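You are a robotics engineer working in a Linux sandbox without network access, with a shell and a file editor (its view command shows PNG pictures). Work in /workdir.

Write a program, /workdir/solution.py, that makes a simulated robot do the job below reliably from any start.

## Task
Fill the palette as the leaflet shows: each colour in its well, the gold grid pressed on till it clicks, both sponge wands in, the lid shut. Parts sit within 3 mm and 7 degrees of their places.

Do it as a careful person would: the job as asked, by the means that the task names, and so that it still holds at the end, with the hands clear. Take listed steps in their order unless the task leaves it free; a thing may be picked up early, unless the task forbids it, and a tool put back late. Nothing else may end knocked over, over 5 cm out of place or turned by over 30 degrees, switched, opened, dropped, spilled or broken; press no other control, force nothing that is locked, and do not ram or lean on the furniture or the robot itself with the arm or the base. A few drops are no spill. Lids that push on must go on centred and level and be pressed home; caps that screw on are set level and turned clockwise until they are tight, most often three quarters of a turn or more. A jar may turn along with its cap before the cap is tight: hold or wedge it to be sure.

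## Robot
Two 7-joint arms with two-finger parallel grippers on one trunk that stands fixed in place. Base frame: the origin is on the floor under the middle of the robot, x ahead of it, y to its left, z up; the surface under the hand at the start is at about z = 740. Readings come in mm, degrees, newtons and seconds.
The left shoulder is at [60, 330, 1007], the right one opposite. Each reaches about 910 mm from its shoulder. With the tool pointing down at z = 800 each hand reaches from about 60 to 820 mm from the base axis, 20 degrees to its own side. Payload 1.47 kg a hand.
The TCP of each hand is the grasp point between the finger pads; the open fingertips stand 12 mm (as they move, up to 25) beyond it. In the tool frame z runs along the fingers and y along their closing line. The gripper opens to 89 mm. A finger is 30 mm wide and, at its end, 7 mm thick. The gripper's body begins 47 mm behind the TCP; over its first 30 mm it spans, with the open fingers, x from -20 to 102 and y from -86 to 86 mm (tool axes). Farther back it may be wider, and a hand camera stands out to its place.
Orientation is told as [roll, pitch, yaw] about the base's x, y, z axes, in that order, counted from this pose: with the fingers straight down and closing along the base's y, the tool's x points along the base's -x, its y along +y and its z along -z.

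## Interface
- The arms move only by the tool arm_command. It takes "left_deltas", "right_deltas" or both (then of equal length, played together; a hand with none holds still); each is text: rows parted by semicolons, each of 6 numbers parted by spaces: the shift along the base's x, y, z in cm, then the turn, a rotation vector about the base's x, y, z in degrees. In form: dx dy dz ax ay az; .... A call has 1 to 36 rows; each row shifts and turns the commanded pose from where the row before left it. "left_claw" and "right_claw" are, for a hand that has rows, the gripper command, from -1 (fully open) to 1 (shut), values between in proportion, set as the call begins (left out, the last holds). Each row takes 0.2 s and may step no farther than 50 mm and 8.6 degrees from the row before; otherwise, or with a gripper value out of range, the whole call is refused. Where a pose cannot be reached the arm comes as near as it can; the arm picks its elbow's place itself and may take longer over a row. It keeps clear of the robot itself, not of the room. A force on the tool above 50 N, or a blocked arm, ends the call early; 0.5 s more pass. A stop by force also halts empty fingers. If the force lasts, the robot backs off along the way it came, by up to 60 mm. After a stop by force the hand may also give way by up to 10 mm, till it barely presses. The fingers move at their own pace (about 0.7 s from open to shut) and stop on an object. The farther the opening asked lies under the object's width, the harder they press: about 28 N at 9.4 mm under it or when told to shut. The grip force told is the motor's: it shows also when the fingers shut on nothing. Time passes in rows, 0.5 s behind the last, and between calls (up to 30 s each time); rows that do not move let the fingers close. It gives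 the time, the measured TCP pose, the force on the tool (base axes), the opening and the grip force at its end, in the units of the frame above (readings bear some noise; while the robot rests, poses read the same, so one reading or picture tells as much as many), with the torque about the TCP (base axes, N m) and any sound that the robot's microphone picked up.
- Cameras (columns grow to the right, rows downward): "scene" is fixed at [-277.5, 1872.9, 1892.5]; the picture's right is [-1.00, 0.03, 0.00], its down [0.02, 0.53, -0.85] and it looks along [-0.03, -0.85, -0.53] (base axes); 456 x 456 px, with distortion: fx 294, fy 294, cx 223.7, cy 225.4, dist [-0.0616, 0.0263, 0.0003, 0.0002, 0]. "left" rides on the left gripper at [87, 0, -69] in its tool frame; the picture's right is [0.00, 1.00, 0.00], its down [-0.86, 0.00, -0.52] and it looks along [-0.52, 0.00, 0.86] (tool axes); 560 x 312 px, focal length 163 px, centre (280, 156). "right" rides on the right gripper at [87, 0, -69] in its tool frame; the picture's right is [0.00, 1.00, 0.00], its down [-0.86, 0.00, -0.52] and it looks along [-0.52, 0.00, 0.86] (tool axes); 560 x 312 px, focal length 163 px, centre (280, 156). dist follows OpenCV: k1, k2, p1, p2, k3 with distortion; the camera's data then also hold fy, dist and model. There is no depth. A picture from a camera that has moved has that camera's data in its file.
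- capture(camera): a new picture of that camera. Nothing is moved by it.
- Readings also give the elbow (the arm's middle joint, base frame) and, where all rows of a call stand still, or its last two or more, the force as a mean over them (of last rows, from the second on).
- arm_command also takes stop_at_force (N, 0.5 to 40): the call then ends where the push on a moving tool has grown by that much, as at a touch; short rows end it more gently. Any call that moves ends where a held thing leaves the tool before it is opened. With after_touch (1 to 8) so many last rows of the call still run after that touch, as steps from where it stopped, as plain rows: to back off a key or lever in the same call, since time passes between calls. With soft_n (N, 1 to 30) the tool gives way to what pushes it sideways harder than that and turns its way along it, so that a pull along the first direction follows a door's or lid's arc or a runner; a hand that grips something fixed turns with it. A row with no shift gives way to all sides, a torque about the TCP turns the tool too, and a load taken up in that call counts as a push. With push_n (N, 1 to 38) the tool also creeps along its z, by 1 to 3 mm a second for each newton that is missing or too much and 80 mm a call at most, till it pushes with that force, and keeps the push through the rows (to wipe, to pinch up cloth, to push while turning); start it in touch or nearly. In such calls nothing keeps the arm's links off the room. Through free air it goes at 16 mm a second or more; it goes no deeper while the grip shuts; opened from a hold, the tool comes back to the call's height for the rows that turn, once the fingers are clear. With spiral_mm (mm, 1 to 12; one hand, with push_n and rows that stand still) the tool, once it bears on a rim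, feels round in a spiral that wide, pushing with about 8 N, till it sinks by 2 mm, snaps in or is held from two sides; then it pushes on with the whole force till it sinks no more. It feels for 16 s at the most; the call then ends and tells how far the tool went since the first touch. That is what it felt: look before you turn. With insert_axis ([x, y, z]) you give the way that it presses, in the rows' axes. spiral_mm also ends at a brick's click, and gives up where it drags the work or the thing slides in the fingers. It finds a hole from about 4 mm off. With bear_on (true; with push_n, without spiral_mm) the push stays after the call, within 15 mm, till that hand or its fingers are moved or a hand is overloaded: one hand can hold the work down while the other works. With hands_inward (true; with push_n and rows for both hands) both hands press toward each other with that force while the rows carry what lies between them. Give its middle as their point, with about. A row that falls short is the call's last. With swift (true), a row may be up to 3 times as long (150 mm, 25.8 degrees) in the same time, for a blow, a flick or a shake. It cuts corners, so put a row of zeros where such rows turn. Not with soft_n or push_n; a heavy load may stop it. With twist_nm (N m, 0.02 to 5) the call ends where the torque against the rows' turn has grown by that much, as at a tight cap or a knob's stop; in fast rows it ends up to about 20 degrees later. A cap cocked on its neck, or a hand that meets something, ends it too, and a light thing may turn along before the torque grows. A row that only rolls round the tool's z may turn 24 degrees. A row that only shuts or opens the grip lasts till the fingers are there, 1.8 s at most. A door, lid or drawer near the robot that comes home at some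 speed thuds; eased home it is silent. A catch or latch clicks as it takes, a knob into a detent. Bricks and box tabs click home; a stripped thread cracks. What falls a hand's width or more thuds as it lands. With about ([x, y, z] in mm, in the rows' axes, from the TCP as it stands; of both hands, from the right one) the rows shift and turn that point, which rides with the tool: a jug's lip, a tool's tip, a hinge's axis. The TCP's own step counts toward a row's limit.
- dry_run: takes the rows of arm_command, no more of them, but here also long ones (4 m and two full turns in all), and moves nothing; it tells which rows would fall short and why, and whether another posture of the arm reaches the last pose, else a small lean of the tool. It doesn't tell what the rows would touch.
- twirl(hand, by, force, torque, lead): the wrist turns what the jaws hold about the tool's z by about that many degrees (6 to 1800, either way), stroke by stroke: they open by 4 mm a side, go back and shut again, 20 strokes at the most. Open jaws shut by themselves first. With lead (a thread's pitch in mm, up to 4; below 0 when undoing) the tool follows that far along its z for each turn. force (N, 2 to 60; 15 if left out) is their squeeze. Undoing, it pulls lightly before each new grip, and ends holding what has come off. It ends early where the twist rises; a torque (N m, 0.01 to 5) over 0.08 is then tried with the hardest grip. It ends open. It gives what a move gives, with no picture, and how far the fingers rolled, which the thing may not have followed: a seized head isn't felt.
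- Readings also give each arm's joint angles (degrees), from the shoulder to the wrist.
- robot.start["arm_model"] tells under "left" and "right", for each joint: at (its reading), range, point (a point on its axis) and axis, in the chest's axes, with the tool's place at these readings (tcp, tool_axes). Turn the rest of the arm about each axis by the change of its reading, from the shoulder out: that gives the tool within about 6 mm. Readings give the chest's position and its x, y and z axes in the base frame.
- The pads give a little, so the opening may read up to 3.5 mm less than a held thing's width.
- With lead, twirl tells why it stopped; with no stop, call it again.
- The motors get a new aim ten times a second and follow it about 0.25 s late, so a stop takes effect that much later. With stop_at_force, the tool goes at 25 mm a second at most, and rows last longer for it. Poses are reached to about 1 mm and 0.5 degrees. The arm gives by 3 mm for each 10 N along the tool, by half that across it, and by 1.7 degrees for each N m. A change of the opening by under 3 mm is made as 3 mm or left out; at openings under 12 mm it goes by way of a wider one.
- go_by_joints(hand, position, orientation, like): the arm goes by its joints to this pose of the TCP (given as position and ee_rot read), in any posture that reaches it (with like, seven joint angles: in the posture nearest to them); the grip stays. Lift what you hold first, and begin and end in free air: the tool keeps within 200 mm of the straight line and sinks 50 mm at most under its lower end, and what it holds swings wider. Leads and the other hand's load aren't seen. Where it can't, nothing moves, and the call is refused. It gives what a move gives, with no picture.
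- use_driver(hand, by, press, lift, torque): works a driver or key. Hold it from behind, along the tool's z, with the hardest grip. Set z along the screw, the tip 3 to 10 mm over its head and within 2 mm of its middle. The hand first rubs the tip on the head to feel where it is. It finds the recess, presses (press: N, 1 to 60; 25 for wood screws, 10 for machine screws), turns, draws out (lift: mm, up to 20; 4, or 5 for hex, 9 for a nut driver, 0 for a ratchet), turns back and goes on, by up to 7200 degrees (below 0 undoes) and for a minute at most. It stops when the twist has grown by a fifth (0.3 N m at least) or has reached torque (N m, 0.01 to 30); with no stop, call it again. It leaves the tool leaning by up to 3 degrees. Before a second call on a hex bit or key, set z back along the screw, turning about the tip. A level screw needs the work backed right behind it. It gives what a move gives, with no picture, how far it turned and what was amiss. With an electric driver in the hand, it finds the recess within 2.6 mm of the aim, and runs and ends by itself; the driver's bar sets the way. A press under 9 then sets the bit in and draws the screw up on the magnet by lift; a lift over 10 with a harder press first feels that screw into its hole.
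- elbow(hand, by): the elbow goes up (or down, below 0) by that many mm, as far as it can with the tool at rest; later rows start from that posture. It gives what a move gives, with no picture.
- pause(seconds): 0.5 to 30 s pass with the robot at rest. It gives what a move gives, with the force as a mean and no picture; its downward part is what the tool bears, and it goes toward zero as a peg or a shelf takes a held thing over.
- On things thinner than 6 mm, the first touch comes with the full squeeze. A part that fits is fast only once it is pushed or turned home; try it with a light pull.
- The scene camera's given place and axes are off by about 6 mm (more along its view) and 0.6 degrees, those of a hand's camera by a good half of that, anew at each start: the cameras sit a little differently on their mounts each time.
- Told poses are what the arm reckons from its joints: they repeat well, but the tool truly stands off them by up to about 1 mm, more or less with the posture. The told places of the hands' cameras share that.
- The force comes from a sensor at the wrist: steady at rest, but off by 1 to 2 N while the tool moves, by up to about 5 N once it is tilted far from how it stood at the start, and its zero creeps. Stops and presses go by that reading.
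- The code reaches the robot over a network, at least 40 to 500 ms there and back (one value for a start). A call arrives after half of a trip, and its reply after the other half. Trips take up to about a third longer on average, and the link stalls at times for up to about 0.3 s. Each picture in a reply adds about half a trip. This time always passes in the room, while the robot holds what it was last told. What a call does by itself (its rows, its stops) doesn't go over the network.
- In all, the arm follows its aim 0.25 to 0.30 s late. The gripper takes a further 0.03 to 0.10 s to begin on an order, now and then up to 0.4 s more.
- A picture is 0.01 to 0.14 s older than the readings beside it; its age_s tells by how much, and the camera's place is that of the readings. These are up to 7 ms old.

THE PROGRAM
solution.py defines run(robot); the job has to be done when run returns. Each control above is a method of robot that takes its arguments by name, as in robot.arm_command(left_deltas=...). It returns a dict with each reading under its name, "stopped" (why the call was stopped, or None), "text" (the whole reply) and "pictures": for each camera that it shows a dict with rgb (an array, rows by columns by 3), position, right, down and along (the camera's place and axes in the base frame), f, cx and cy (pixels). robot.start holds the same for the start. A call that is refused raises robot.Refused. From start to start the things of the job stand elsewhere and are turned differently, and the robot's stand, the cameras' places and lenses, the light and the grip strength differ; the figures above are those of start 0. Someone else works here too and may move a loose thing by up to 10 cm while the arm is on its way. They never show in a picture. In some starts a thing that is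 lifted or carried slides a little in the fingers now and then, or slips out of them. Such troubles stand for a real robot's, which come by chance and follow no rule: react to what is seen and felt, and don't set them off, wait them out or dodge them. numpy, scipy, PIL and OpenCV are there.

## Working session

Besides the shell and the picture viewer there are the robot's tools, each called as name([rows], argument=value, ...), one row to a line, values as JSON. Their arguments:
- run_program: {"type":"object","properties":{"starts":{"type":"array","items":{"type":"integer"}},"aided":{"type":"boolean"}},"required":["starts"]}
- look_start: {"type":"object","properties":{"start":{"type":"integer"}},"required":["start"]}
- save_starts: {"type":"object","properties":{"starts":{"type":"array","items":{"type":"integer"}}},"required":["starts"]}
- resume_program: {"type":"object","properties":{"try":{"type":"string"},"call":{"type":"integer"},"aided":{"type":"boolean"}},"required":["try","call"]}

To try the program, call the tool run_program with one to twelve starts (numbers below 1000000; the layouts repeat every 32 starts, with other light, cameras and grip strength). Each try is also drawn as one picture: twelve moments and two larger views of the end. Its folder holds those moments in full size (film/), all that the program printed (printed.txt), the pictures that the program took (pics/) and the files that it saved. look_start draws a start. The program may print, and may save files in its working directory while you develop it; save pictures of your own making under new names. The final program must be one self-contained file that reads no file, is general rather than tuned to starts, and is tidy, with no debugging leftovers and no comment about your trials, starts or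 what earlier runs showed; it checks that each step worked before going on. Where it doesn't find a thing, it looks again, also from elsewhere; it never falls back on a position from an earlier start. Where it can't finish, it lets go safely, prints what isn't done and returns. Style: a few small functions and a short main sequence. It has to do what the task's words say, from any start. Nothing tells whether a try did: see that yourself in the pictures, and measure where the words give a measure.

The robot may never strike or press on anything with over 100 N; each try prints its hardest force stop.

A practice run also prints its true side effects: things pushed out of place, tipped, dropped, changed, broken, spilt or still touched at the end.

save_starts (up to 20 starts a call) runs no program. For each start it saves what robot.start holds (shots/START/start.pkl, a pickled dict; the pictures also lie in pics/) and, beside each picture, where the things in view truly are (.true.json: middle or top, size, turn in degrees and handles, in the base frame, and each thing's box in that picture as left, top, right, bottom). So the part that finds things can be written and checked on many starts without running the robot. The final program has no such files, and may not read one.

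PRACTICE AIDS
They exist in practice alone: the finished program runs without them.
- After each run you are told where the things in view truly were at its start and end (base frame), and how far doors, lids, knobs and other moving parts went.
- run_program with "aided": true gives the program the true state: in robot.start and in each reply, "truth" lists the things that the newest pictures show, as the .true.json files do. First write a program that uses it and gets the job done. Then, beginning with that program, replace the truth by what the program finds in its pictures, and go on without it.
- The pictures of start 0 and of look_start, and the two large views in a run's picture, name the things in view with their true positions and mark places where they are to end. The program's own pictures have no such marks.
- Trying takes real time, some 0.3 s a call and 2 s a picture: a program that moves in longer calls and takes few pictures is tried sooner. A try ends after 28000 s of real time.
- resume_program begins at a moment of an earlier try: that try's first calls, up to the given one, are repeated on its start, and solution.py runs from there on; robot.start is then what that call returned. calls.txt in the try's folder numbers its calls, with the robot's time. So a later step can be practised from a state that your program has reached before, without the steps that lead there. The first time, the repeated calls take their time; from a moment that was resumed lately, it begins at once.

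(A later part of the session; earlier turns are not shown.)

run_program(starts=[2045,2052,2024,2025,2026,2027,2028,2029,2030,2031,2032,2033])

```text
start 2045: the program ran to its end; ended at 737 s after 419 calls; force stops 0; side effects: none; picture: runs/041_start2045/film.png
truly, at the start (base frame, mm): cream colour pan middle [429.0, -95.0, 744.0], turned 50.0 degrees; yellow colour pan middle [699.0, -189.0, 744.0], turned -117.0 degrees; orange colour pan middle [542.0, -295.0, 744.0], turned -110.0 degrees; pink colour pan middle [389.0, -22.0, 744.0], turned -11.0 degrees; red colour pan middle [456.0, -178.0, 744.0], turned -140.0 degrees; brown colour pan middle [725.0, -100.0, 744.0], turned -153.0 degrees; green colour pan middle [782.0, 34.0, 744.0], turned -117.0 degrees; blue colour pan middle [423.0, 35.0, 744.0], turned 50.0 degrees; purple colour pan middle [431.0, 125.0, 744.0], turned -20.0 degrees; sponge wand middle [625.0, -298.0, 755.0], turned 156.0 degrees; sponge wand middle [665.0, -316.0, 755.0], turned 156.0 degrees; gold grid middle [644.0, 156.0, 744.0], turned -76.0 degrees; serum bottle middle [526.0, 300.0, 778.0], turned -84.0 degrees; soap carton middle [596.0, 300.0, 765.0], turned -84.0 degrees; toner bottle middle [671.0, 300.0, 785.0], turned -84.0 degrees; cream jar middle [461.0, 300.0, 760.0], turned -84.0 degrees
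truly, at the end (base frame, mm): cream colour pan middle [624.0, -31.0, 752.0], turned 91.0 degrees; yellow colour pan middle [625.0, -69.0, 752.0], turned -89.0 degrees; orange colour pan middle [625.0, -107.0, 752.0], turned -89.0 degrees; pink colour pan middle [586.0, -31.0, 752.0], turned 1.0 degrees; red colour pan middle [586.0, -70.0, 752.0], turned 0.0 degrees; brown colour pan middle [587.0, -108.0, 752.0], turned -90.0 degrees; green colour pan middle [548.0, -31.0, 752.0], turned -89.0 degrees; blue colour pan middle [549.0, -70.0, 752.0], turned 90.0 degrees; purple colour pan middle [549.0, -108.0, 752.0], turned 0.0 degrees; sponge wand middle [501.0, -70.0, 754.0], turned -179.0 degrees; sponge wand middle [516.0, -70.0, 754.0], turned -179.0 degrees; gold grid middle [586.0, -70.0, 756.0], turned -90.0 degrees; palette lid middle [569.0, -70.0, 762.0], turned to -0.0 degrees (shut 0.0, open 112.0); palette case middle [573.0, -70.0, 754.0], turned -90.0 degrees; balm stick middle [396.0, 300.0, 771.0], turned -84.0 degrees; applicator rest middle [645.0, -307.0, 748.0], turned -114.0 degrees
truly, parts that move: palette lid turns from 0 (shut) to 112 (open) degrees: 112 at the start, -0 to 112 on the way, -0 at the end
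the fingers missed the orange pan
the gold grid does not go in

start 2052: the program ran to its end; ended at 534 s after 327 calls; force stops 0; side effects: none; picture: runs/041_start2052/film.png
truly, at the start (base frame, mm): cream colour pan middle [501.0, 79.0, 744.0], turned -159.0 degrees; yellow colour pan middle [427.0, 19.0, 744.0], turned 171.0 degrees; orange colour pan middle [527.0, -272.0, 744.0], turned -134.0 degrees; pink colour pan middle [564.0, 10.0, 744.0], turned -17.0 degrees; red colour pan middle [719.0, -354.0, 744.0], turned 97.0 degrees; brown colour pan middle [572.0, 153.0, 744.0], turned -9.0 degrees; green colour pan middle [412.0, -297.0, 744.0], turned -72.0 degrees; blue colour pan middle [443.0, -128.0, 744.0], turned -70.0 degrees; purple colour pan middle [778.0, -106.0, 744.0], turned -126.0 degrees; sponge wand middle [575.0, -360.0, 755.0], turned 176.0 degrees; sponge wand middle [619.0, -363.0, 755.0], turned 176.0 degrees; gold grid middle [691.0, 103.0, 744.0], turned 138.0 degrees; palette case middle [572.0, -120.0, 754.0], turned -90.0 degrees; balm stick middle [396.0, 250.0, 771.0], turned -84.0 degrees; palette lid middle [681.0, -120.0, 839.0], turned to 112.0 degrees (shut 0.0, open 112.0); applicator rest middle [596.0, -362.0, 748.0], turned -94.0 degrees
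truly, at the end (base frame, mm): cream colour pan middle [625.0, -81.0, 752.0], turned -180.0 degrees; yellow colour pan middle [625.0, -119.0, 752.0], turned 179.0 degrees; orange colour pan middle [624.0, -158.0, 752.0], turned -90.0 degrees; pink colour pan middle [586.0, -81.0, 752.0], turned 0.0 degrees; red colour pan middle [587.0, -120.0, 752.0], turned 180.0 degrees; brown colour pan middle [586.0, -158.0, 752.0], turned 0.0 degrees; green colour pan middle [549.0, -82.0, 752.0], turned 0.0 degrees; blue colour pan middle [548.0, -119.0, 752.0], turned -90.0 degrees; purple colour pan middle [548.0, -158.0, 752.0], turned 0.0 degrees; sponge wand middle [501.0, -121.0, 754.0], turned -180.0 degrees; sponge wand middle [516.0, -120.0, 754.0], turned 180.0 degrees; gold grid middle [587.0, -120.0, 756.0], turned 180.0 degrees; palette lid middle [569.0, -120.0, 762.0], turned to -0.0 degrees (shut 0.0, open 112.0); palette case middle [573.0, -120.0, 754.0], turned -90.0 degrees; applicator rest middle [598.0, -362.0, 748.0], turned -94.0 degrees; leaflet middle [917.0, -114.0, 873.0], turned -91.0 degrees
truly, parts that move: palette lid turns from 0 (shut) to 112 (open) degrees: 112 at the start, -0 to 112 on the way, -0 at the end

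start 2024: the program ran to its end; ended at 801 s after 420 calls; force stops 0; side effects: none; picture: runs/041_start2024/film.png
truly, at the start (base frame, mm): cream colour pan middle [418.0, 121.0, 744.0], turned -169.0 degrees; yellow colour pan middle [335.0, -174.0, 744.0], turned -32.0 degrees; orange colour pan middle [501.0, -217.0, 744.0], turned -171.0 degrees; pink colour pan middle [399.0, 35.0, 744.0], turned -47.0 degrees; red colour pan middle [449.0, -266.0, 744.0], turned -6.0 degrees; green colour pan middle [555.0, -283.0, 744.0], turned 42.0 degrees; blue colour pan middle [340.0, 23.0, 744.0], turned 102.0 degrees; purple colour pan middle [360.0, 242.0, 744.0], turned 32.0 degrees; sponge wand middle [656.0, -263.0, 755.0], turned -175.0 degrees; sponge wand middle [700.0, -260.0, 755.0], turned -175.0 degrees; gold grid middle [611.0, 150.0, 744.0], turned -54.0 degrees; serum bottle middle [476.0, 300.0, 778.0], turned -84.0 degrees; cream jar middle [411.0, 300.0, 760.0], turned -84.0 degrees; balm stick middle [346.0, 300.0, 771.0], turned -84.0 degrees; soap carton middle [546.0, 300.0, 765.0], turned -84.0 degrees; palette lid middle [631.0, -70.0, 839.0], turned to 112.0 degrees (shut 0.0, open 112.0)
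truly, at the end (base frame, mm): cream colour pan middle [573.0, -31.0, 752.0], turned -178.0 degrees; yellow colour pan middle [574.0, -69.0, 752.0], turned 1.0 degrees; orange colour pan middle [574.0, -107.0, 752.0], turned -88.0 degrees; pink colour pan middle [535.0, -32.0, 752.0], turned 1.0 degrees; red colour pan middle [536.0, -70.0, 752.0], turned 1.0 degrees; brown colour pan middle [536.0, -108.0, 752.0], turned 91.0 degrees; green colour pan middle [498.0, -33.0, 752.0], turned 91.0 degrees; blue colour pan middle [498.0, -71.0, 752.0], turned 91.0 degrees; purple colour pan middle [499.0, -109.0, 752.0], turned 1.0 degrees; sponge wand middle [466.0, -71.0, 754.0], turned -179.0 degrees; sponge wand middle [451.0, -71.0, 754.0], turned -179.0 degrees; gold grid middle [536.0, -70.0, 756.0], turned -89.0 degrees; palette lid middle [518.0, -70.0, 762.0], turned to -0.0 degrees (shut 0.0, open 112.0); palette case middle [523.0, -70.0, 754.0], turned -89.0 degrees; balm stick middle [346.0, 300.0, 771.0], turned -84.0 degrees; applicator rest middle [679.0, -261.0, 748.0], turned -85.0 degrees
truly, parts that move: palette lid turns from 0 (shut) to 112 (open) degrees: 112 at the start, -0 to 112 on the way, -0 at the end
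the green pan has moved in the fingers
the gold grid is not where it was
the right hand was stopped in row 7 (right hand): the held thing left the tool

start 2025: the program ran to its end; ended at 502 s after 309 calls; force stops 0; side effects: none; picture: runs/041_start2025/film.png
truly, at the start (base frame, mm): cream colour pan middle [493.0, 2.0, 744.0], turned -95.0 degrees; yellow colour pan middle [482.0, -110.0, 744.0], turned 77.0 degrees; orange colour pan middle [425.0, -105.0, 744.0], turned 22.0 degrees; pink colour pan middle [485.0, -172.0, 744.0], turned 2.0 degrees; red colour pan middle [716.0, 48.0, 744.0], turned -27.0 degrees; brown colour pan middle [541.0, 92.0, 744.0], turned -70.0 degrees; green colour pan middle [596.0, 65.0, 744.0], turned 37.0 degrees; blue colour pan middle [461.0, 131.0, 744.0], turned -29.0 degrees; purple colour pan middle [468.0, 49.0, 744.0], turned -96.0 degrees; sponge wand middle [599.0, -225.0, 755.0], turned 178.0 degrees; sponge wand middle [643.0, -227.0, 755.0], turned 178.0 degrees; gold grid middle [696.0, 185.0, 744.0], turned -29.0 degrees; balm stick middle [446.0, 300.0, 771.0], turned -84.0 degrees; cream jar middle [511.0, 300.0, 760.0], turned -84.0 degrees; serum bottle middle [576.0, 300.0, 778.0], turned -84.0 degrees; palette case middle [622.0, -70.0, 754.0], turned -90.0 degrees
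truly, at the end (base frame, mm): cream colour pan middle [674.0, -32.0, 752.0], turned -91.0 degrees; yellow colour pan middle [674.0, -70.0, 752.0], turned 90.0 degrees; orange colour pan middle [674.0, -109.0, 752.0], turned 89.0 degrees; pink colour pan middle [637.0, -31.0, 752.0], turned 0.0 degrees; red colour pan middle [637.0, -70.0, 752.0], turned -92.0 degrees; brown colour pan middle [636.0, -108.0, 752.0], turned -91.0 degrees; green colour pan middle [599.0, -31.0, 752.0], turned 89.0 degrees; blue colour pan middle [598.0, -69.0, 752.0], turned -1.0 degrees; purple colour pan middle [598.0, -107.0, 752.0], turned -91.0 degrees; sponge wand middle [566.0, -69.0, 754.0], turned 179.0 degrees; sponge wand middle [551.0, -69.0, 754.0], turned 179.0 degrees; gold grid middle [636.0, -70.0, 756.0], turned -1.0 degrees; palette lid middle [619.0, -70.0, 762.0], turned to -0.0 degrees (shut 0.0, open 112.0); palette case middle [623.0, -70.0, 754.0], turned -91.0 degrees; applicator rest middle [620.0, -226.0, 748.0], turned -92.0 degrees; leaflet middle [907.0, -137.0, 873.0], turned -83.0 degrees
truly, parts that move: palette lid turns from 0 (shut) to 112 (open) degrees: 112 at the start, 0 to 112 on the way, -0 at the end

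start 2026: the program ran to its end; ended at 534 s after 331 calls; force stops 0; side effects: none; picture: runs/041_start2026/film.png
truly, at the start (base frame, mm): cream colour pan middle [388.0, -280.0, 744.0], turned 145.0 degrees; yellow colour pan middle [344.0, -39.0, 744.0], turned 163.0 degrees; orange colour pan middle [718.0, -297.0, 744.0], turned -21.0 degrees; pink colour pan middle [328.0, -135.0, 744.0], turned 26.0 degrees; red colour pan middle [340.0, -346.0, 744.0], turned -28.0 degrees; brown colour pan middle [462.0, 43.0, 744.0], turned 47.0 degrees; green colour pan middle [364.0, -210.0, 744.0], turned 177.0 degrees; blue colour pan middle [391.0, -122.0, 744.0], turned 99.0 degrees; purple colour pan middle [458.0, 185.0, 744.0], turned 11.0 degrees; sponge wand middle [567.0, -334.0, 755.0], turned 150.0 degrees; sponge wand middle [605.0, -356.0, 755.0], turned 150.0 degrees; gold grid middle [644.0, 152.0, 744.0], turned 88.0 degrees; palette lid middle [631.0, -120.0, 839.0], turned to 112.0 degrees (shut 0.0, open 112.0); palette case middle [522.0, -120.0, 754.0], turned -90.0 degrees; serum bottle middle [476.0, 250.0, 778.0], turned -84.0 degrees; cream jar middle [411.0, 250.0, 760.0], turned -84.0 degrees
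truly, at the end (base frame, mm): cream colour pan middle [574.0, -82.0, 752.0], turned 180.0 degrees; yellow colour pan middle [575.0, -119.0, 752.0], turned 180.0 degrees; orange colour pan middle [574.0, -158.0, 752.0], turned 0.0 degrees; pink colour pan middle [537.0, -81.0, 752.0], turned 90.0 degrees; red colour pan middle [536.0, -120.0, 752.0], turned 0.0 degrees; brown colour pan middle [537.0, -158.0, 752.0], turned 90.0 degrees; green colour pan middle [499.0, -81.0, 752.0], turned 180.0 degrees; blue colour pan middle [499.0, -120.0, 752.0], turned 90.0 degrees; purple colour pan middle [499.0, -157.0, 752.0], turned -90.0 degrees; sponge wand middle [451.0, -119.0, 754.0], turned -180.0 degrees; sponge wand middle [466.0, -120.0, 754.0], turned 180.0 degrees; gold grid middle [537.0, -119.0, 756.0], turned 90.0 degrees; palette lid middle [519.0, -119.0, 762.0], turned to -0.0 degrees (shut 0.0, open 112.0); palette case middle [523.0, -119.0, 754.0], turned -90.0 degrees; applicator rest middle [588.0, -346.0, 748.0], turned -120.0 degrees; gift tray middle [476.0, 410.0, 758.0], turned -90.0 degrees
truly, parts that move: palette lid turns from 0 (shut) to 112 (open) degrees: 112 at the start, -0 to 112 on the way, -0 at the end
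the right hand was stopped in row 5 (right hand): the held thing left the tool

start 2027: the program ran to its end; ended at 704 s after 330 calls; force stops 0; side effects: none; picture: runs/041_start2027/film.png
truly, at the start (base frame, mm): cream colour pan middle [479.0, 91.0, 744.0], turned -123.0 degrees; yellow colour pan middle [348.0, 58.0, 744.0], turned 48.0 degrees; orange colour pan middle [567.0, -69.0, 744.0], turned 115.0 degrees; pink colour pan middle [254.0, -22.0, 744.0], turned 9.0 degrees; red colour pan middle [365.0, -197.0, 744.0], turned -170.0 degrees; brown colour pan middle [288.0, -205.0, 744.0], turned 28.0 degrees; green colour pan middle [437.0, -261.0, 744.0], turned -108.0 degrees; blue colour pan middle [250.0, 107.0, 744.0], turned -163.0 degrees; purple colour pan middle [325.0, 239.0, 744.0], turned -78.0 degrees; sponge wand middle [546.0, -260.0, 755.0], turned -163.0 degrees; sponge wand middle [588.0, -247.0, 755.0], turned -163.0 degrees; gold grid middle [502.0, 196.0, 744.0], turned -86.0 degrees; palette lid middle [531.0, -70.0, 839.0], turned to 112.0 degrees (shut 0.0, open 112.0); palette case middle [422.0, -70.0, 754.0], turned -90.0 degrees; toner bottle middle [521.0, 300.0, 785.0], turned -84.0 degrees; soap carton middle [446.0, 300.0, 765.0], turned -84.0 degrees
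truly, at the end (base frame, mm): cream colour pan middle [474.0, -31.0, 752.0], turned -90.0 degrees; yellow colour pan middle [475.0, -69.0, 752.0], turned 91.0 degrees; orange colour pan middle [474.0, -107.0, 752.0], turned 89.0 degrees; pink colour pan middle [437.0, -31.0, 752.0], turned 0.0 degrees; red colour pan middle [436.0, -69.0, 752.0], turned -89.0 degrees; brown colour pan middle [436.0, -107.0, 752.0], turned 0.0 degrees; green colour pan middle [398.0, -31.0, 752.0], turned -90.0 degrees; blue colour pan middle [399.0, -69.0, 752.0], turned -180.0 degrees; purple colour pan middle [399.0, -107.0, 752.0], turned -180.0 degrees; sponge wand middle [366.0, -69.0, 754.0], turned -180.0 degrees; sponge wand middle [351.0, -69.0, 754.0], turned -180.0 degrees; gold grid middle [437.0, -69.0, 756.0], turned -90.0 degrees; palette lid middle [419.0, -69.0, 762.0], turned to -0.0 degrees (shut 0.0, open 112.0); palette case middle [423.0, -69.0, 754.0], turned -90.0 degrees; gift tray middle [376.0, 460.0, 758.0], turned -90.0 degrees; applicator rest middle [566.0, -254.0, 748.0], turned -73.0 degrees
truly, parts that move: palette lid turns from 0 (shut) to 112 (open) degrees: 112 at the start, -0 to 112 on the way, -0 at the end

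start 2028: the program ran to its end; ended at 554 s after 329 calls; force stops 0; side effects: none; picture: runs/041_start2028/film.png
truly, at the start (base frame, mm): cream colour pan middle [401.0, -71.0, 744.0], turned -164.0 degrees; yellow colour pan middle [422.0, -238.0, 744.0], turned 121.0 degrees; orange colour pan middle [661.0, -460.0, 744.0], turned 7.0 degrees; pink colour pan middle [458.0, -129.0, 744.0], turned 94.0 degrees; red colour pan middle [477.0, -243.0, 744.0], turned -167.0 degrees; brown colour pan middle [423.0, 100.0, 744.0], turned 142.0 degrees; green colour pan middle [731.0, -246.0, 744.0], turned -5.0 degrees; blue colour pan middle [466.0, 30.0, 744.0], turned -136.0 degrees; purple colour pan middle [605.0, -247.0, 744.0], turned 48.0 degrees; sponge wand middle [566.0, -340.0, 755.0], turned -160.0 degrees; sponge wand middle [607.0, -325.0, 755.0], turned -160.0 degrees; gold grid middle [597.0, 114.0, 744.0], turned -28.0 degrees; palette lid middle [681.0, -120.0, 839.0], turned to 112.0 degrees (shut 0.0, open 112.0); palette case middle [572.0, -120.0, 754.0], turned -90.0 degrees; applicator rest middle [586.0, -333.0, 748.0], turned -70.0 degrees; serum bottle middle [526.0, 250.0, 778.0], turned -84.0 degrees
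truly, at the end (base frame, mm): cream colour pan middle [624.0, -81.0, 752.0], turned -180.0 degrees; yellow colour pan middle [624.0, -120.0, 752.0], turned -90.0 degrees; orange colour pan middle [624.0, -158.0, 752.0], turned 90.0 degrees; pink colour pan middle [587.0, -82.0, 752.0], turned 90.0 degrees; red colour pan middle [586.0, -120.0, 752.0], turned -90.0 degrees; brown colour pan middle [587.0, -158.0, 752.0], turned 180.0 degrees; green colour pan middle [548.0, -81.0, 752.0], turned 0.0 degrees; blue colour pan middle [549.0, -119.0, 752.0], turned -90.0 degrees; purple colour pan middle [548.0, -158.0, 752.0], turned 90.0 degrees; sponge wand middle [501.0, -121.0, 754.0], turned -180.0 degrees; sponge wand middle [516.0, -120.0, 754.0], turned -180.0 degrees; gold grid middle [587.0, -120.0, 756.0], turned 0.0 degrees; palette lid middle [569.0, -120.0, 762.0], turned to -0.0 degrees (shut 0.0, open 112.0); palette case middle [573.0, -120.0, 754.0], turned -90.0 degrees; applicator rest middle [583.0, -334.0, 748.0], turned -70.0 degrees; leaflet middle [879.0, -243.0, 873.0], turned -92.0 degrees
truly, parts that move: palette lid turns from 0 (shut) to 112 (open) degrees: 112 at the start, -0 to 112 on the way, -0 at the end
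the red pan is not where it was
the purple pan has moved in the fingers

start 2029: the program ran to its end; ended at 566 s after 338 calls; force stops 0; side effects: none; picture: runs/041_start2029/film.png
truly, at the start (base frame, mm): cream colour pan middle [387.0, -99.0, 744.0], turned 72.0 degrees; yellow colour pan middle [342.0, -189.0, 744.0], turned -27.0 degrees; orange colour pan middle [462.0, -241.0, 744.0], turned -23.0 degrees; pink colour pan middle [512.0, 167.0, 744.0], turned 126.0 degrees; red colour pan middle [330.0, -74.0, 744.0], turned 14.0 degrees; brown colour pan middle [381.0, 12.0, 744.0], turned -19.0 degrees; green colour pan middle [436.0, -326.0, 744.0], turned -55.0 degrees; blue colour pan middle [675.0, -74.0, 744.0], turned 168.0 degrees; purple colour pan middle [368.0, 220.0, 744.0], turned 109.0 degrees; sponge wand middle [610.0, -303.0, 755.0], turned -151.0 degrees; sponge wand middle [649.0, -281.0, 755.0], turned -151.0 degrees; gold grid middle [634.0, 152.0, 744.0], turned 9.0 degrees; palette lid middle [631.0, -70.0, 839.0], turned to 112.0 degrees (shut 0.0, open 112.0); palette case middle [522.0, -70.0, 754.0], turned -90.0 degrees; serum bottle middle [476.0, 300.0, 778.0], turned -84.0 degrees; cream jar middle [411.0, 300.0, 760.0], turned -84.0 degrees
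truly, at the end (base frame, mm): cream colour pan middle [575.0, -31.0, 752.0], turned 90.0 degrees; yellow colour pan middle [574.0, -69.0, 752.0], turned 0.0 degrees; orange colour pan middle [575.0, -108.0, 752.0], turned 0.0 degrees; pink colour pan middle [536.0, -31.0, 752.0], turned 180.0 degrees; red colour pan middle [536.0, -69.0, 752.0], turned 0.0 degrees; brown colour pan middle [537.0, -108.0, 752.0], turned 0.0 degrees; green colour pan middle [499.0, -31.0, 752.0], turned 0.0 degrees; blue colour pan middle [498.0, -69.0, 752.0], turned -90.0 degrees; purple colour pan middle [499.0, -107.0, 752.0], turned 0.0 degrees; sponge wand middle [451.0, -70.0, 754.0], turned -180.0 degrees; sponge wand middle [466.0, -69.0, 754.0], turned -180.0 degrees; gold grid middle [537.0, -69.0, 756.0], turned 0.0 degrees; palette lid middle [519.0, -69.0, 762.0], turned to -0.0 degrees (shut 0.0, open 112.0); palette case middle [523.0, -69.0, 754.0], turned -90.0 degrees; balm stick middle [346.0, 300.0, 771.0], turned -84.0 degrees; leaflet middle [841.0, -84.0, 873.0], turned -88.0 degrees
truly, parts that move: palette lid turns from 0 (shut) to 112 (open) degrees: 112 at the start, -0 to 112 on the way, -0 at the end
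the yellow pan is not where it was

start 2030: the program ran to its end; ended at 552 s after 324 calls; force stops 0; side effects: none; picture: runs/041_start2030/film.png
truly, at the start (base frame, mm): cream colour pan middle [341.0, 63.0, 744.0], turned -143.0 degrees; yellow colour pan middle [374.0, -332.0, 744.0], turned 86.0 degrees; orange colour pan middle [624.0, -208.0, 744.0], turned -46.0 degrees; pink colour pan middle [446.0, 242.0, 744.0], turned 144.0 degrees; red colour pan middle [358.0, -195.0, 744.0], turned -140.0 degrees; brown colour pan middle [502.0, -228.0, 744.0], turned -115.0 degrees; green colour pan middle [332.0, 0.0, 744.0], turned -149.0 degrees; blue colour pan middle [454.0, 70.0, 744.0], turned 36.0 degrees; purple colour pan middle [533.0, 241.0, 744.0], turned 65.0 degrees; sponge wand middle [481.0, -318.0, 755.0], turned 172.0 degrees; sponge wand middle [524.0, -324.0, 755.0], turned 172.0 degrees; gold grid middle [570.0, 126.0, 744.0], turned 175.0 degrees; palette lid middle [631.0, -70.0, 839.0], turned to 112.0 degrees (shut 0.0, open 112.0); applicator rest middle [502.0, -321.0, 748.0], turned -98.0 degrees; palette case middle [522.0, -70.0, 754.0], turned -90.0 degrees; serum bottle middle [476.0, 300.0, 778.0], turned -84.0 degrees
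truly, at the end (base frame, mm): cream colour pan middle [575.0, -31.0, 752.0], turned -90.0 degrees; yellow colour pan middle [575.0, -69.0, 752.0], turned -180.0 degrees; orange colour pan middle [575.0, -107.0, 752.0], turned 0.0 degrees; pink colour pan middle [537.0, -31.0, 752.0], turned -180.0 degrees; red colour pan middle [537.0, -69.0, 752.0], turned -90.0 degrees; brown colour pan middle [537.0, -107.0, 752.0], turned -90.0 degrees; green colour pan middle [498.0, -31.0, 752.0], turned -90.0 degrees; blue colour pan middle [499.0, -69.0, 752.0], turned 90.0 degrees; purple colour pan middle [499.0, -107.0, 752.0], turned 89.0 degrees; sponge wand middle [466.0, -70.0, 754.0], turned -180.0 degrees; sponge wand middle [451.0, -70.0, 754.0], turned 0.0 degrees; gold grid middle [537.0, -69.0, 756.0], turned -180.0 degrees; palette lid middle [519.0, -69.0, 762.0], turned to -0.0 degrees (shut 0.0, open 112.0); palette case middle [523.0, -69.0, 754.0], turned -90.0 degrees; balm stick middle [346.0, 300.0, 771.0], turned -84.0 degrees; leaflet middle [830.0, -26.0, 873.0], turned -80.0 degrees
truly, parts that move: palette lid turns from 0 (shut) to 112 (open) degrees: 112 at the start, -0 to 112 on the way, -0 at the end

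start 2031: the program ran to its end; ended at 579 s after 326 calls; force stops 0; side effects: none; picture: runs/041_start2031/film.png
truly, at the start (base frame, mm): cream colour pan middle [621.0, -71.0, 744.0], turned 160.0 degrees; yellow colour pan middle [278.0, -225.0, 744.0], turned 153.0 degrees; orange colour pan middle [246.0, -59.0, 744.0], turned 127.0 degrees; pink colour pan middle [231.0, 125.0, 744.0], turned -179.0 degrees; red colour pan middle [301.0, 26.0, 744.0], turned -55.0 degrees; brown colour pan middle [419.0, 195.0, 744.0], turned 120.0 degrees; green colour pan middle [371.0, -224.0, 744.0], turned 39.0 degrees; blue colour pan middle [241.0, 67.0, 744.0], turned -72.0 degrees; purple colour pan middle [438.0, 119.0, 744.0], turned -148.0 degrees; sponge wand middle [515.0, -275.0, 755.0], turned 164.0 degrees; sponge wand middle [557.0, -287.0, 755.0], turned 164.0 degrees; gold grid middle [551.0, 154.0, 744.0], turned -3.0 degrees; applicator rest middle [535.0, -281.0, 748.0], turned -106.0 degrees; palette lid middle [531.0, -70.0, 839.0], turned to 112.0 degrees (shut 0.0, open 112.0); palette case middle [422.0, -70.0, 754.0], turned -90.0 degrees; serum bottle middle [376.0, 300.0, 778.0], turned -84.0 degrees
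truly, at the end (base frame, mm): cream colour pan middle [474.0, -31.0, 752.0], turned 90.0 degrees; yellow colour pan middle [474.0, -69.0, 752.0], turned 180.0 degrees; orange colour pan middle [474.0, -108.0, 752.0], turned 90.0 degrees; pink colour pan middle [437.0, -31.0, 752.0], turned 180.0 degrees; red colour pan middle [436.0, -69.0, 752.0], turned -180.0 degrees; brown colour pan middle [437.0, -107.0, 752.0], turned 90.0 degrees; green colour pan middle [399.0, -31.0, 752.0], turned 90.0 degrees; blue colour pan middle [398.0, -69.0, 752.0], turned -90.0 degrees; purple colour pan middle [398.0, -108.0, 752.0], turned -90.0 degrees; sponge wand middle [351.0, -70.0, 754.0], turned -180.0 degrees; sponge wand middle [366.0, -70.0, 754.0], turned -180.0 degrees; gold grid middle [437.0, -69.0, 756.0], turned 0.0 degrees; palette lid middle [419.0, -69.0, 762.0], turned to -0.0 degrees (shut 0.0, open 112.0); palette case middle [423.0, -69.0, 754.0], turned -90.0 degrees; gift tray middle [376.0, 460.0, 758.0], turned -90.0 degrees; serum bottle middle [376.0, 300.0, 778.0], turned -84.0 degrees
truly, parts that move: palette lid turns from 0 (shut) to 112 (open) degrees: 112 at the start, -0 to 112 on the way, -0 at the end
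the cream pan is not where it was

start 2032: the program ran to its end; ended at 598 s after 343 calls; force stops 0; side effects: none; picture: runs/041_start2032/film.png
truly, at the start (base frame, mm): cream colour pan middle [511.0, 134.0, 744.0], turned -24.0 degrees; yellow colour pan middle [348.0, -168.0, 744.0], turned 114.0 degrees; orange colour pan middle [420.0, -310.0, 744.0], turned -148.0 degrees; pink colour pan middle [379.0, 66.0, 744.0], turned 169.0 degrees; red colour pan middle [675.0, -85.0, 744.0], turned 63.0 degrees; brown colour pan middle [524.0, -220.0, 744.0], turned 111.0 degrees; green colour pan middle [352.0, -92.0, 744.0], turned 117.0 degrees; blue colour pan middle [342.0, -318.0, 744.0], turned -29.0 degrees; purple colour pan middle [396.0, -12.0, 744.0], turned 98.0 degrees; sponge wand middle [616.0, -272.0, 755.0], turned 153.0 degrees; sponge wand middle [655.0, -293.0, 755.0], turned 153.0 degrees; gold grid middle [365.0, 170.0, 744.0], turned 171.0 degrees; serum bottle middle [476.0, 300.0, 778.0], turned -84.0 degrees; cream jar middle [411.0, 300.0, 760.0], turned -84.0 degrees; balm stick middle [346.0, 300.0, 771.0], turned -84.0 degrees; soap carton middle [546.0, 300.0, 765.0], turned -84.0 degrees
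truly, at the end (base frame, mm): cream colour pan middle [575.0, -31.0, 752.0], turned 90.0 degrees; yellow colour pan middle [575.0, -69.0, 752.0], turned 180.0 degrees; orange colour pan middle [575.0, -107.0, 752.0], turned -90.0 degrees; pink colour pan middle [537.0, -32.0, 752.0], turned 179.0 degrees; red colour pan middle [536.0, -70.0, 752.0], turned 180.0 degrees; brown colour pan middle [537.0, -107.0, 752.0], turned 180.0 degrees; green colour pan middle [499.0, -31.0, 752.0], turned -180.0 degrees; blue colour pan middle [499.0, -69.0, 752.0], turned 0.0 degrees; purple colour pan middle [499.0, -107.0, 752.0], turned 90.0 degrees; sponge wand middle [451.0, -68.0, 754.0], turned 180.0 degrees; sponge wand middle [466.0, -68.0, 754.0], turned -180.0 degrees; gold grid middle [537.0, -69.0, 756.0], turned 180.0 degrees; palette lid middle [519.0, -69.0, 762.0], turned to -0.0 degrees (shut 0.0, open 112.0); palette case middle [523.0, -69.0, 754.0], turned -90.0 degrees; balm stick middle [346.0, 300.0, 771.0], turned -84.0 degrees; leaflet middle [822.0, 14.0, 873.0], turned -89.0 degrees
truly, parts that move: palette lid turns from 0 (shut) to 112 (open) degrees: 112 at the start, -0 to 112 on the way, -0 at the end
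the fingers missed the cream pan

start 2033: the program ran to its end; ended at 617 s after 366 calls; force stops 0; side effects: none; picture: runs/041_start2033/film.png
truly, at the start (base frame, mm): cream colour pan middle [719.0, -124.0, 744.0], turned 46.0 degrees; yellow colour pan middle [377.0, -175.0, 744.0], turned -126.0 degrees; orange colour pan middle [409.0, -86.0, 744.0], turned -81.0 degrees; pink colour pan middle [520.0, 192.0, 744.0], turned 14.0 degrees; red colour pan middle [628.0, -268.0, 744.0], turned 83.0 degrees; brown colour pan middle [454.0, 100.0, 744.0], turned 23.0 degrees; green colour pan middle [386.0, -401.0, 744.0], turned -95.0 degrees; blue colour pan middle [405.0, 20.0, 744.0], turned 18.0 degrees; purple colour pan middle [754.0, -69.0, 744.0], turned 151.0 degrees; sponge wand middle [497.0, -287.0, 755.0], turned -161.0 degrees; sponge wand middle [539.0, -273.0, 755.0], turned -161.0 degrees; gold grid middle [598.0, 87.0, 744.0], turned -87.0 degrees; palette lid middle [681.0, -120.0, 839.0], turned to 112.0 degrees (shut 0.0, open 112.0); palette case middle [572.0, -120.0, 754.0], turned -90.0 degrees; applicator rest middle [517.0, -280.0, 748.0], turned -71.0 degrees; serum bottle middle [526.0, 250.0, 778.0], turned -84.0 degrees
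truly, at the end (base frame, mm): cream colour pan middle [624.0, -81.0, 752.0], turned 0.0 degrees; yellow colour pan middle [625.0, -119.0, 752.0], turned -90.0 degrees; orange colour pan middle [625.0, -157.0, 752.0], turned -90.0 degrees; pink colour pan middle [586.0, -81.0, 752.0], turned -90.0 degrees; red colour pan middle [586.0, -119.0, 752.0], turned 90.0 degrees; brown colour pan middle [587.0, -157.0, 752.0], turned 0.0 degrees; green colour pan middle [549.0, -81.0, 752.0], turned 0.0 degrees; blue colour pan middle [549.0, -119.0, 752.0], turned 0.0 degrees; purple colour pan middle [549.0, -157.0, 752.0], turned -90.0 degrees; sponge wand middle [516.0, -120.0, 754.0], turned -180.0 degrees; sponge wand middle [501.0, -119.0, 754.0], turned 0.0 degrees; gold grid middle [587.0, -119.0, 756.0], turned -90.0 degrees; palette lid middle [569.0, -119.0, 762.0], turned to -0.0 degrees (shut 0.0, open 112.0); palette case middle [573.0, -119.0, 754.0], turned -90.0 degrees; applicator rest middle [519.0, -280.0, 748.0], turned -71.0 degrees; leaflet middle [896.0, -147.0, 873.0], turned -92.0 degrees
truly, parts that move: palette lid turns from 0 (shut) to 112 (open) degrees: 112 at the start, -0 to 112 on the way, -0 at the end
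the right hand was stopped in row 5 (right hand): the held thing left the tool
the pink pan is not where it was
```

```bash
cd /workdir && sed -n 1,60p tools/score.py; python tools/score.py 'runs/041_*'; ls runs/041_start2024
```

```text
"""judge aided runs by the last truth in their logs"""
import sys,glob; sys.path[:0]=['/workdir/tools']
from rec import load
import numpy as np
for d in sorted(g for a in sys.argv[1:] for g in glob.glob(f'/workdir/runs/{a}')):
    L=load(d+'/log.pkl'); h=' '.join(str(r.get('heard')) for k,a,r in L if r.get('heard'))
    F=max(np.linalg.norm(r[s+'_contact_force']) for k,a,r in L for s in('left','right') if s+'_contact_force' in r)
    print(d.split('/')[-1],len(L),'maxF %.0f'%F,{w:h.count(w) for w in('snap','click','thud','crack')})
calls.txt
film
film.png
pics
printed.txt
solution.py
```

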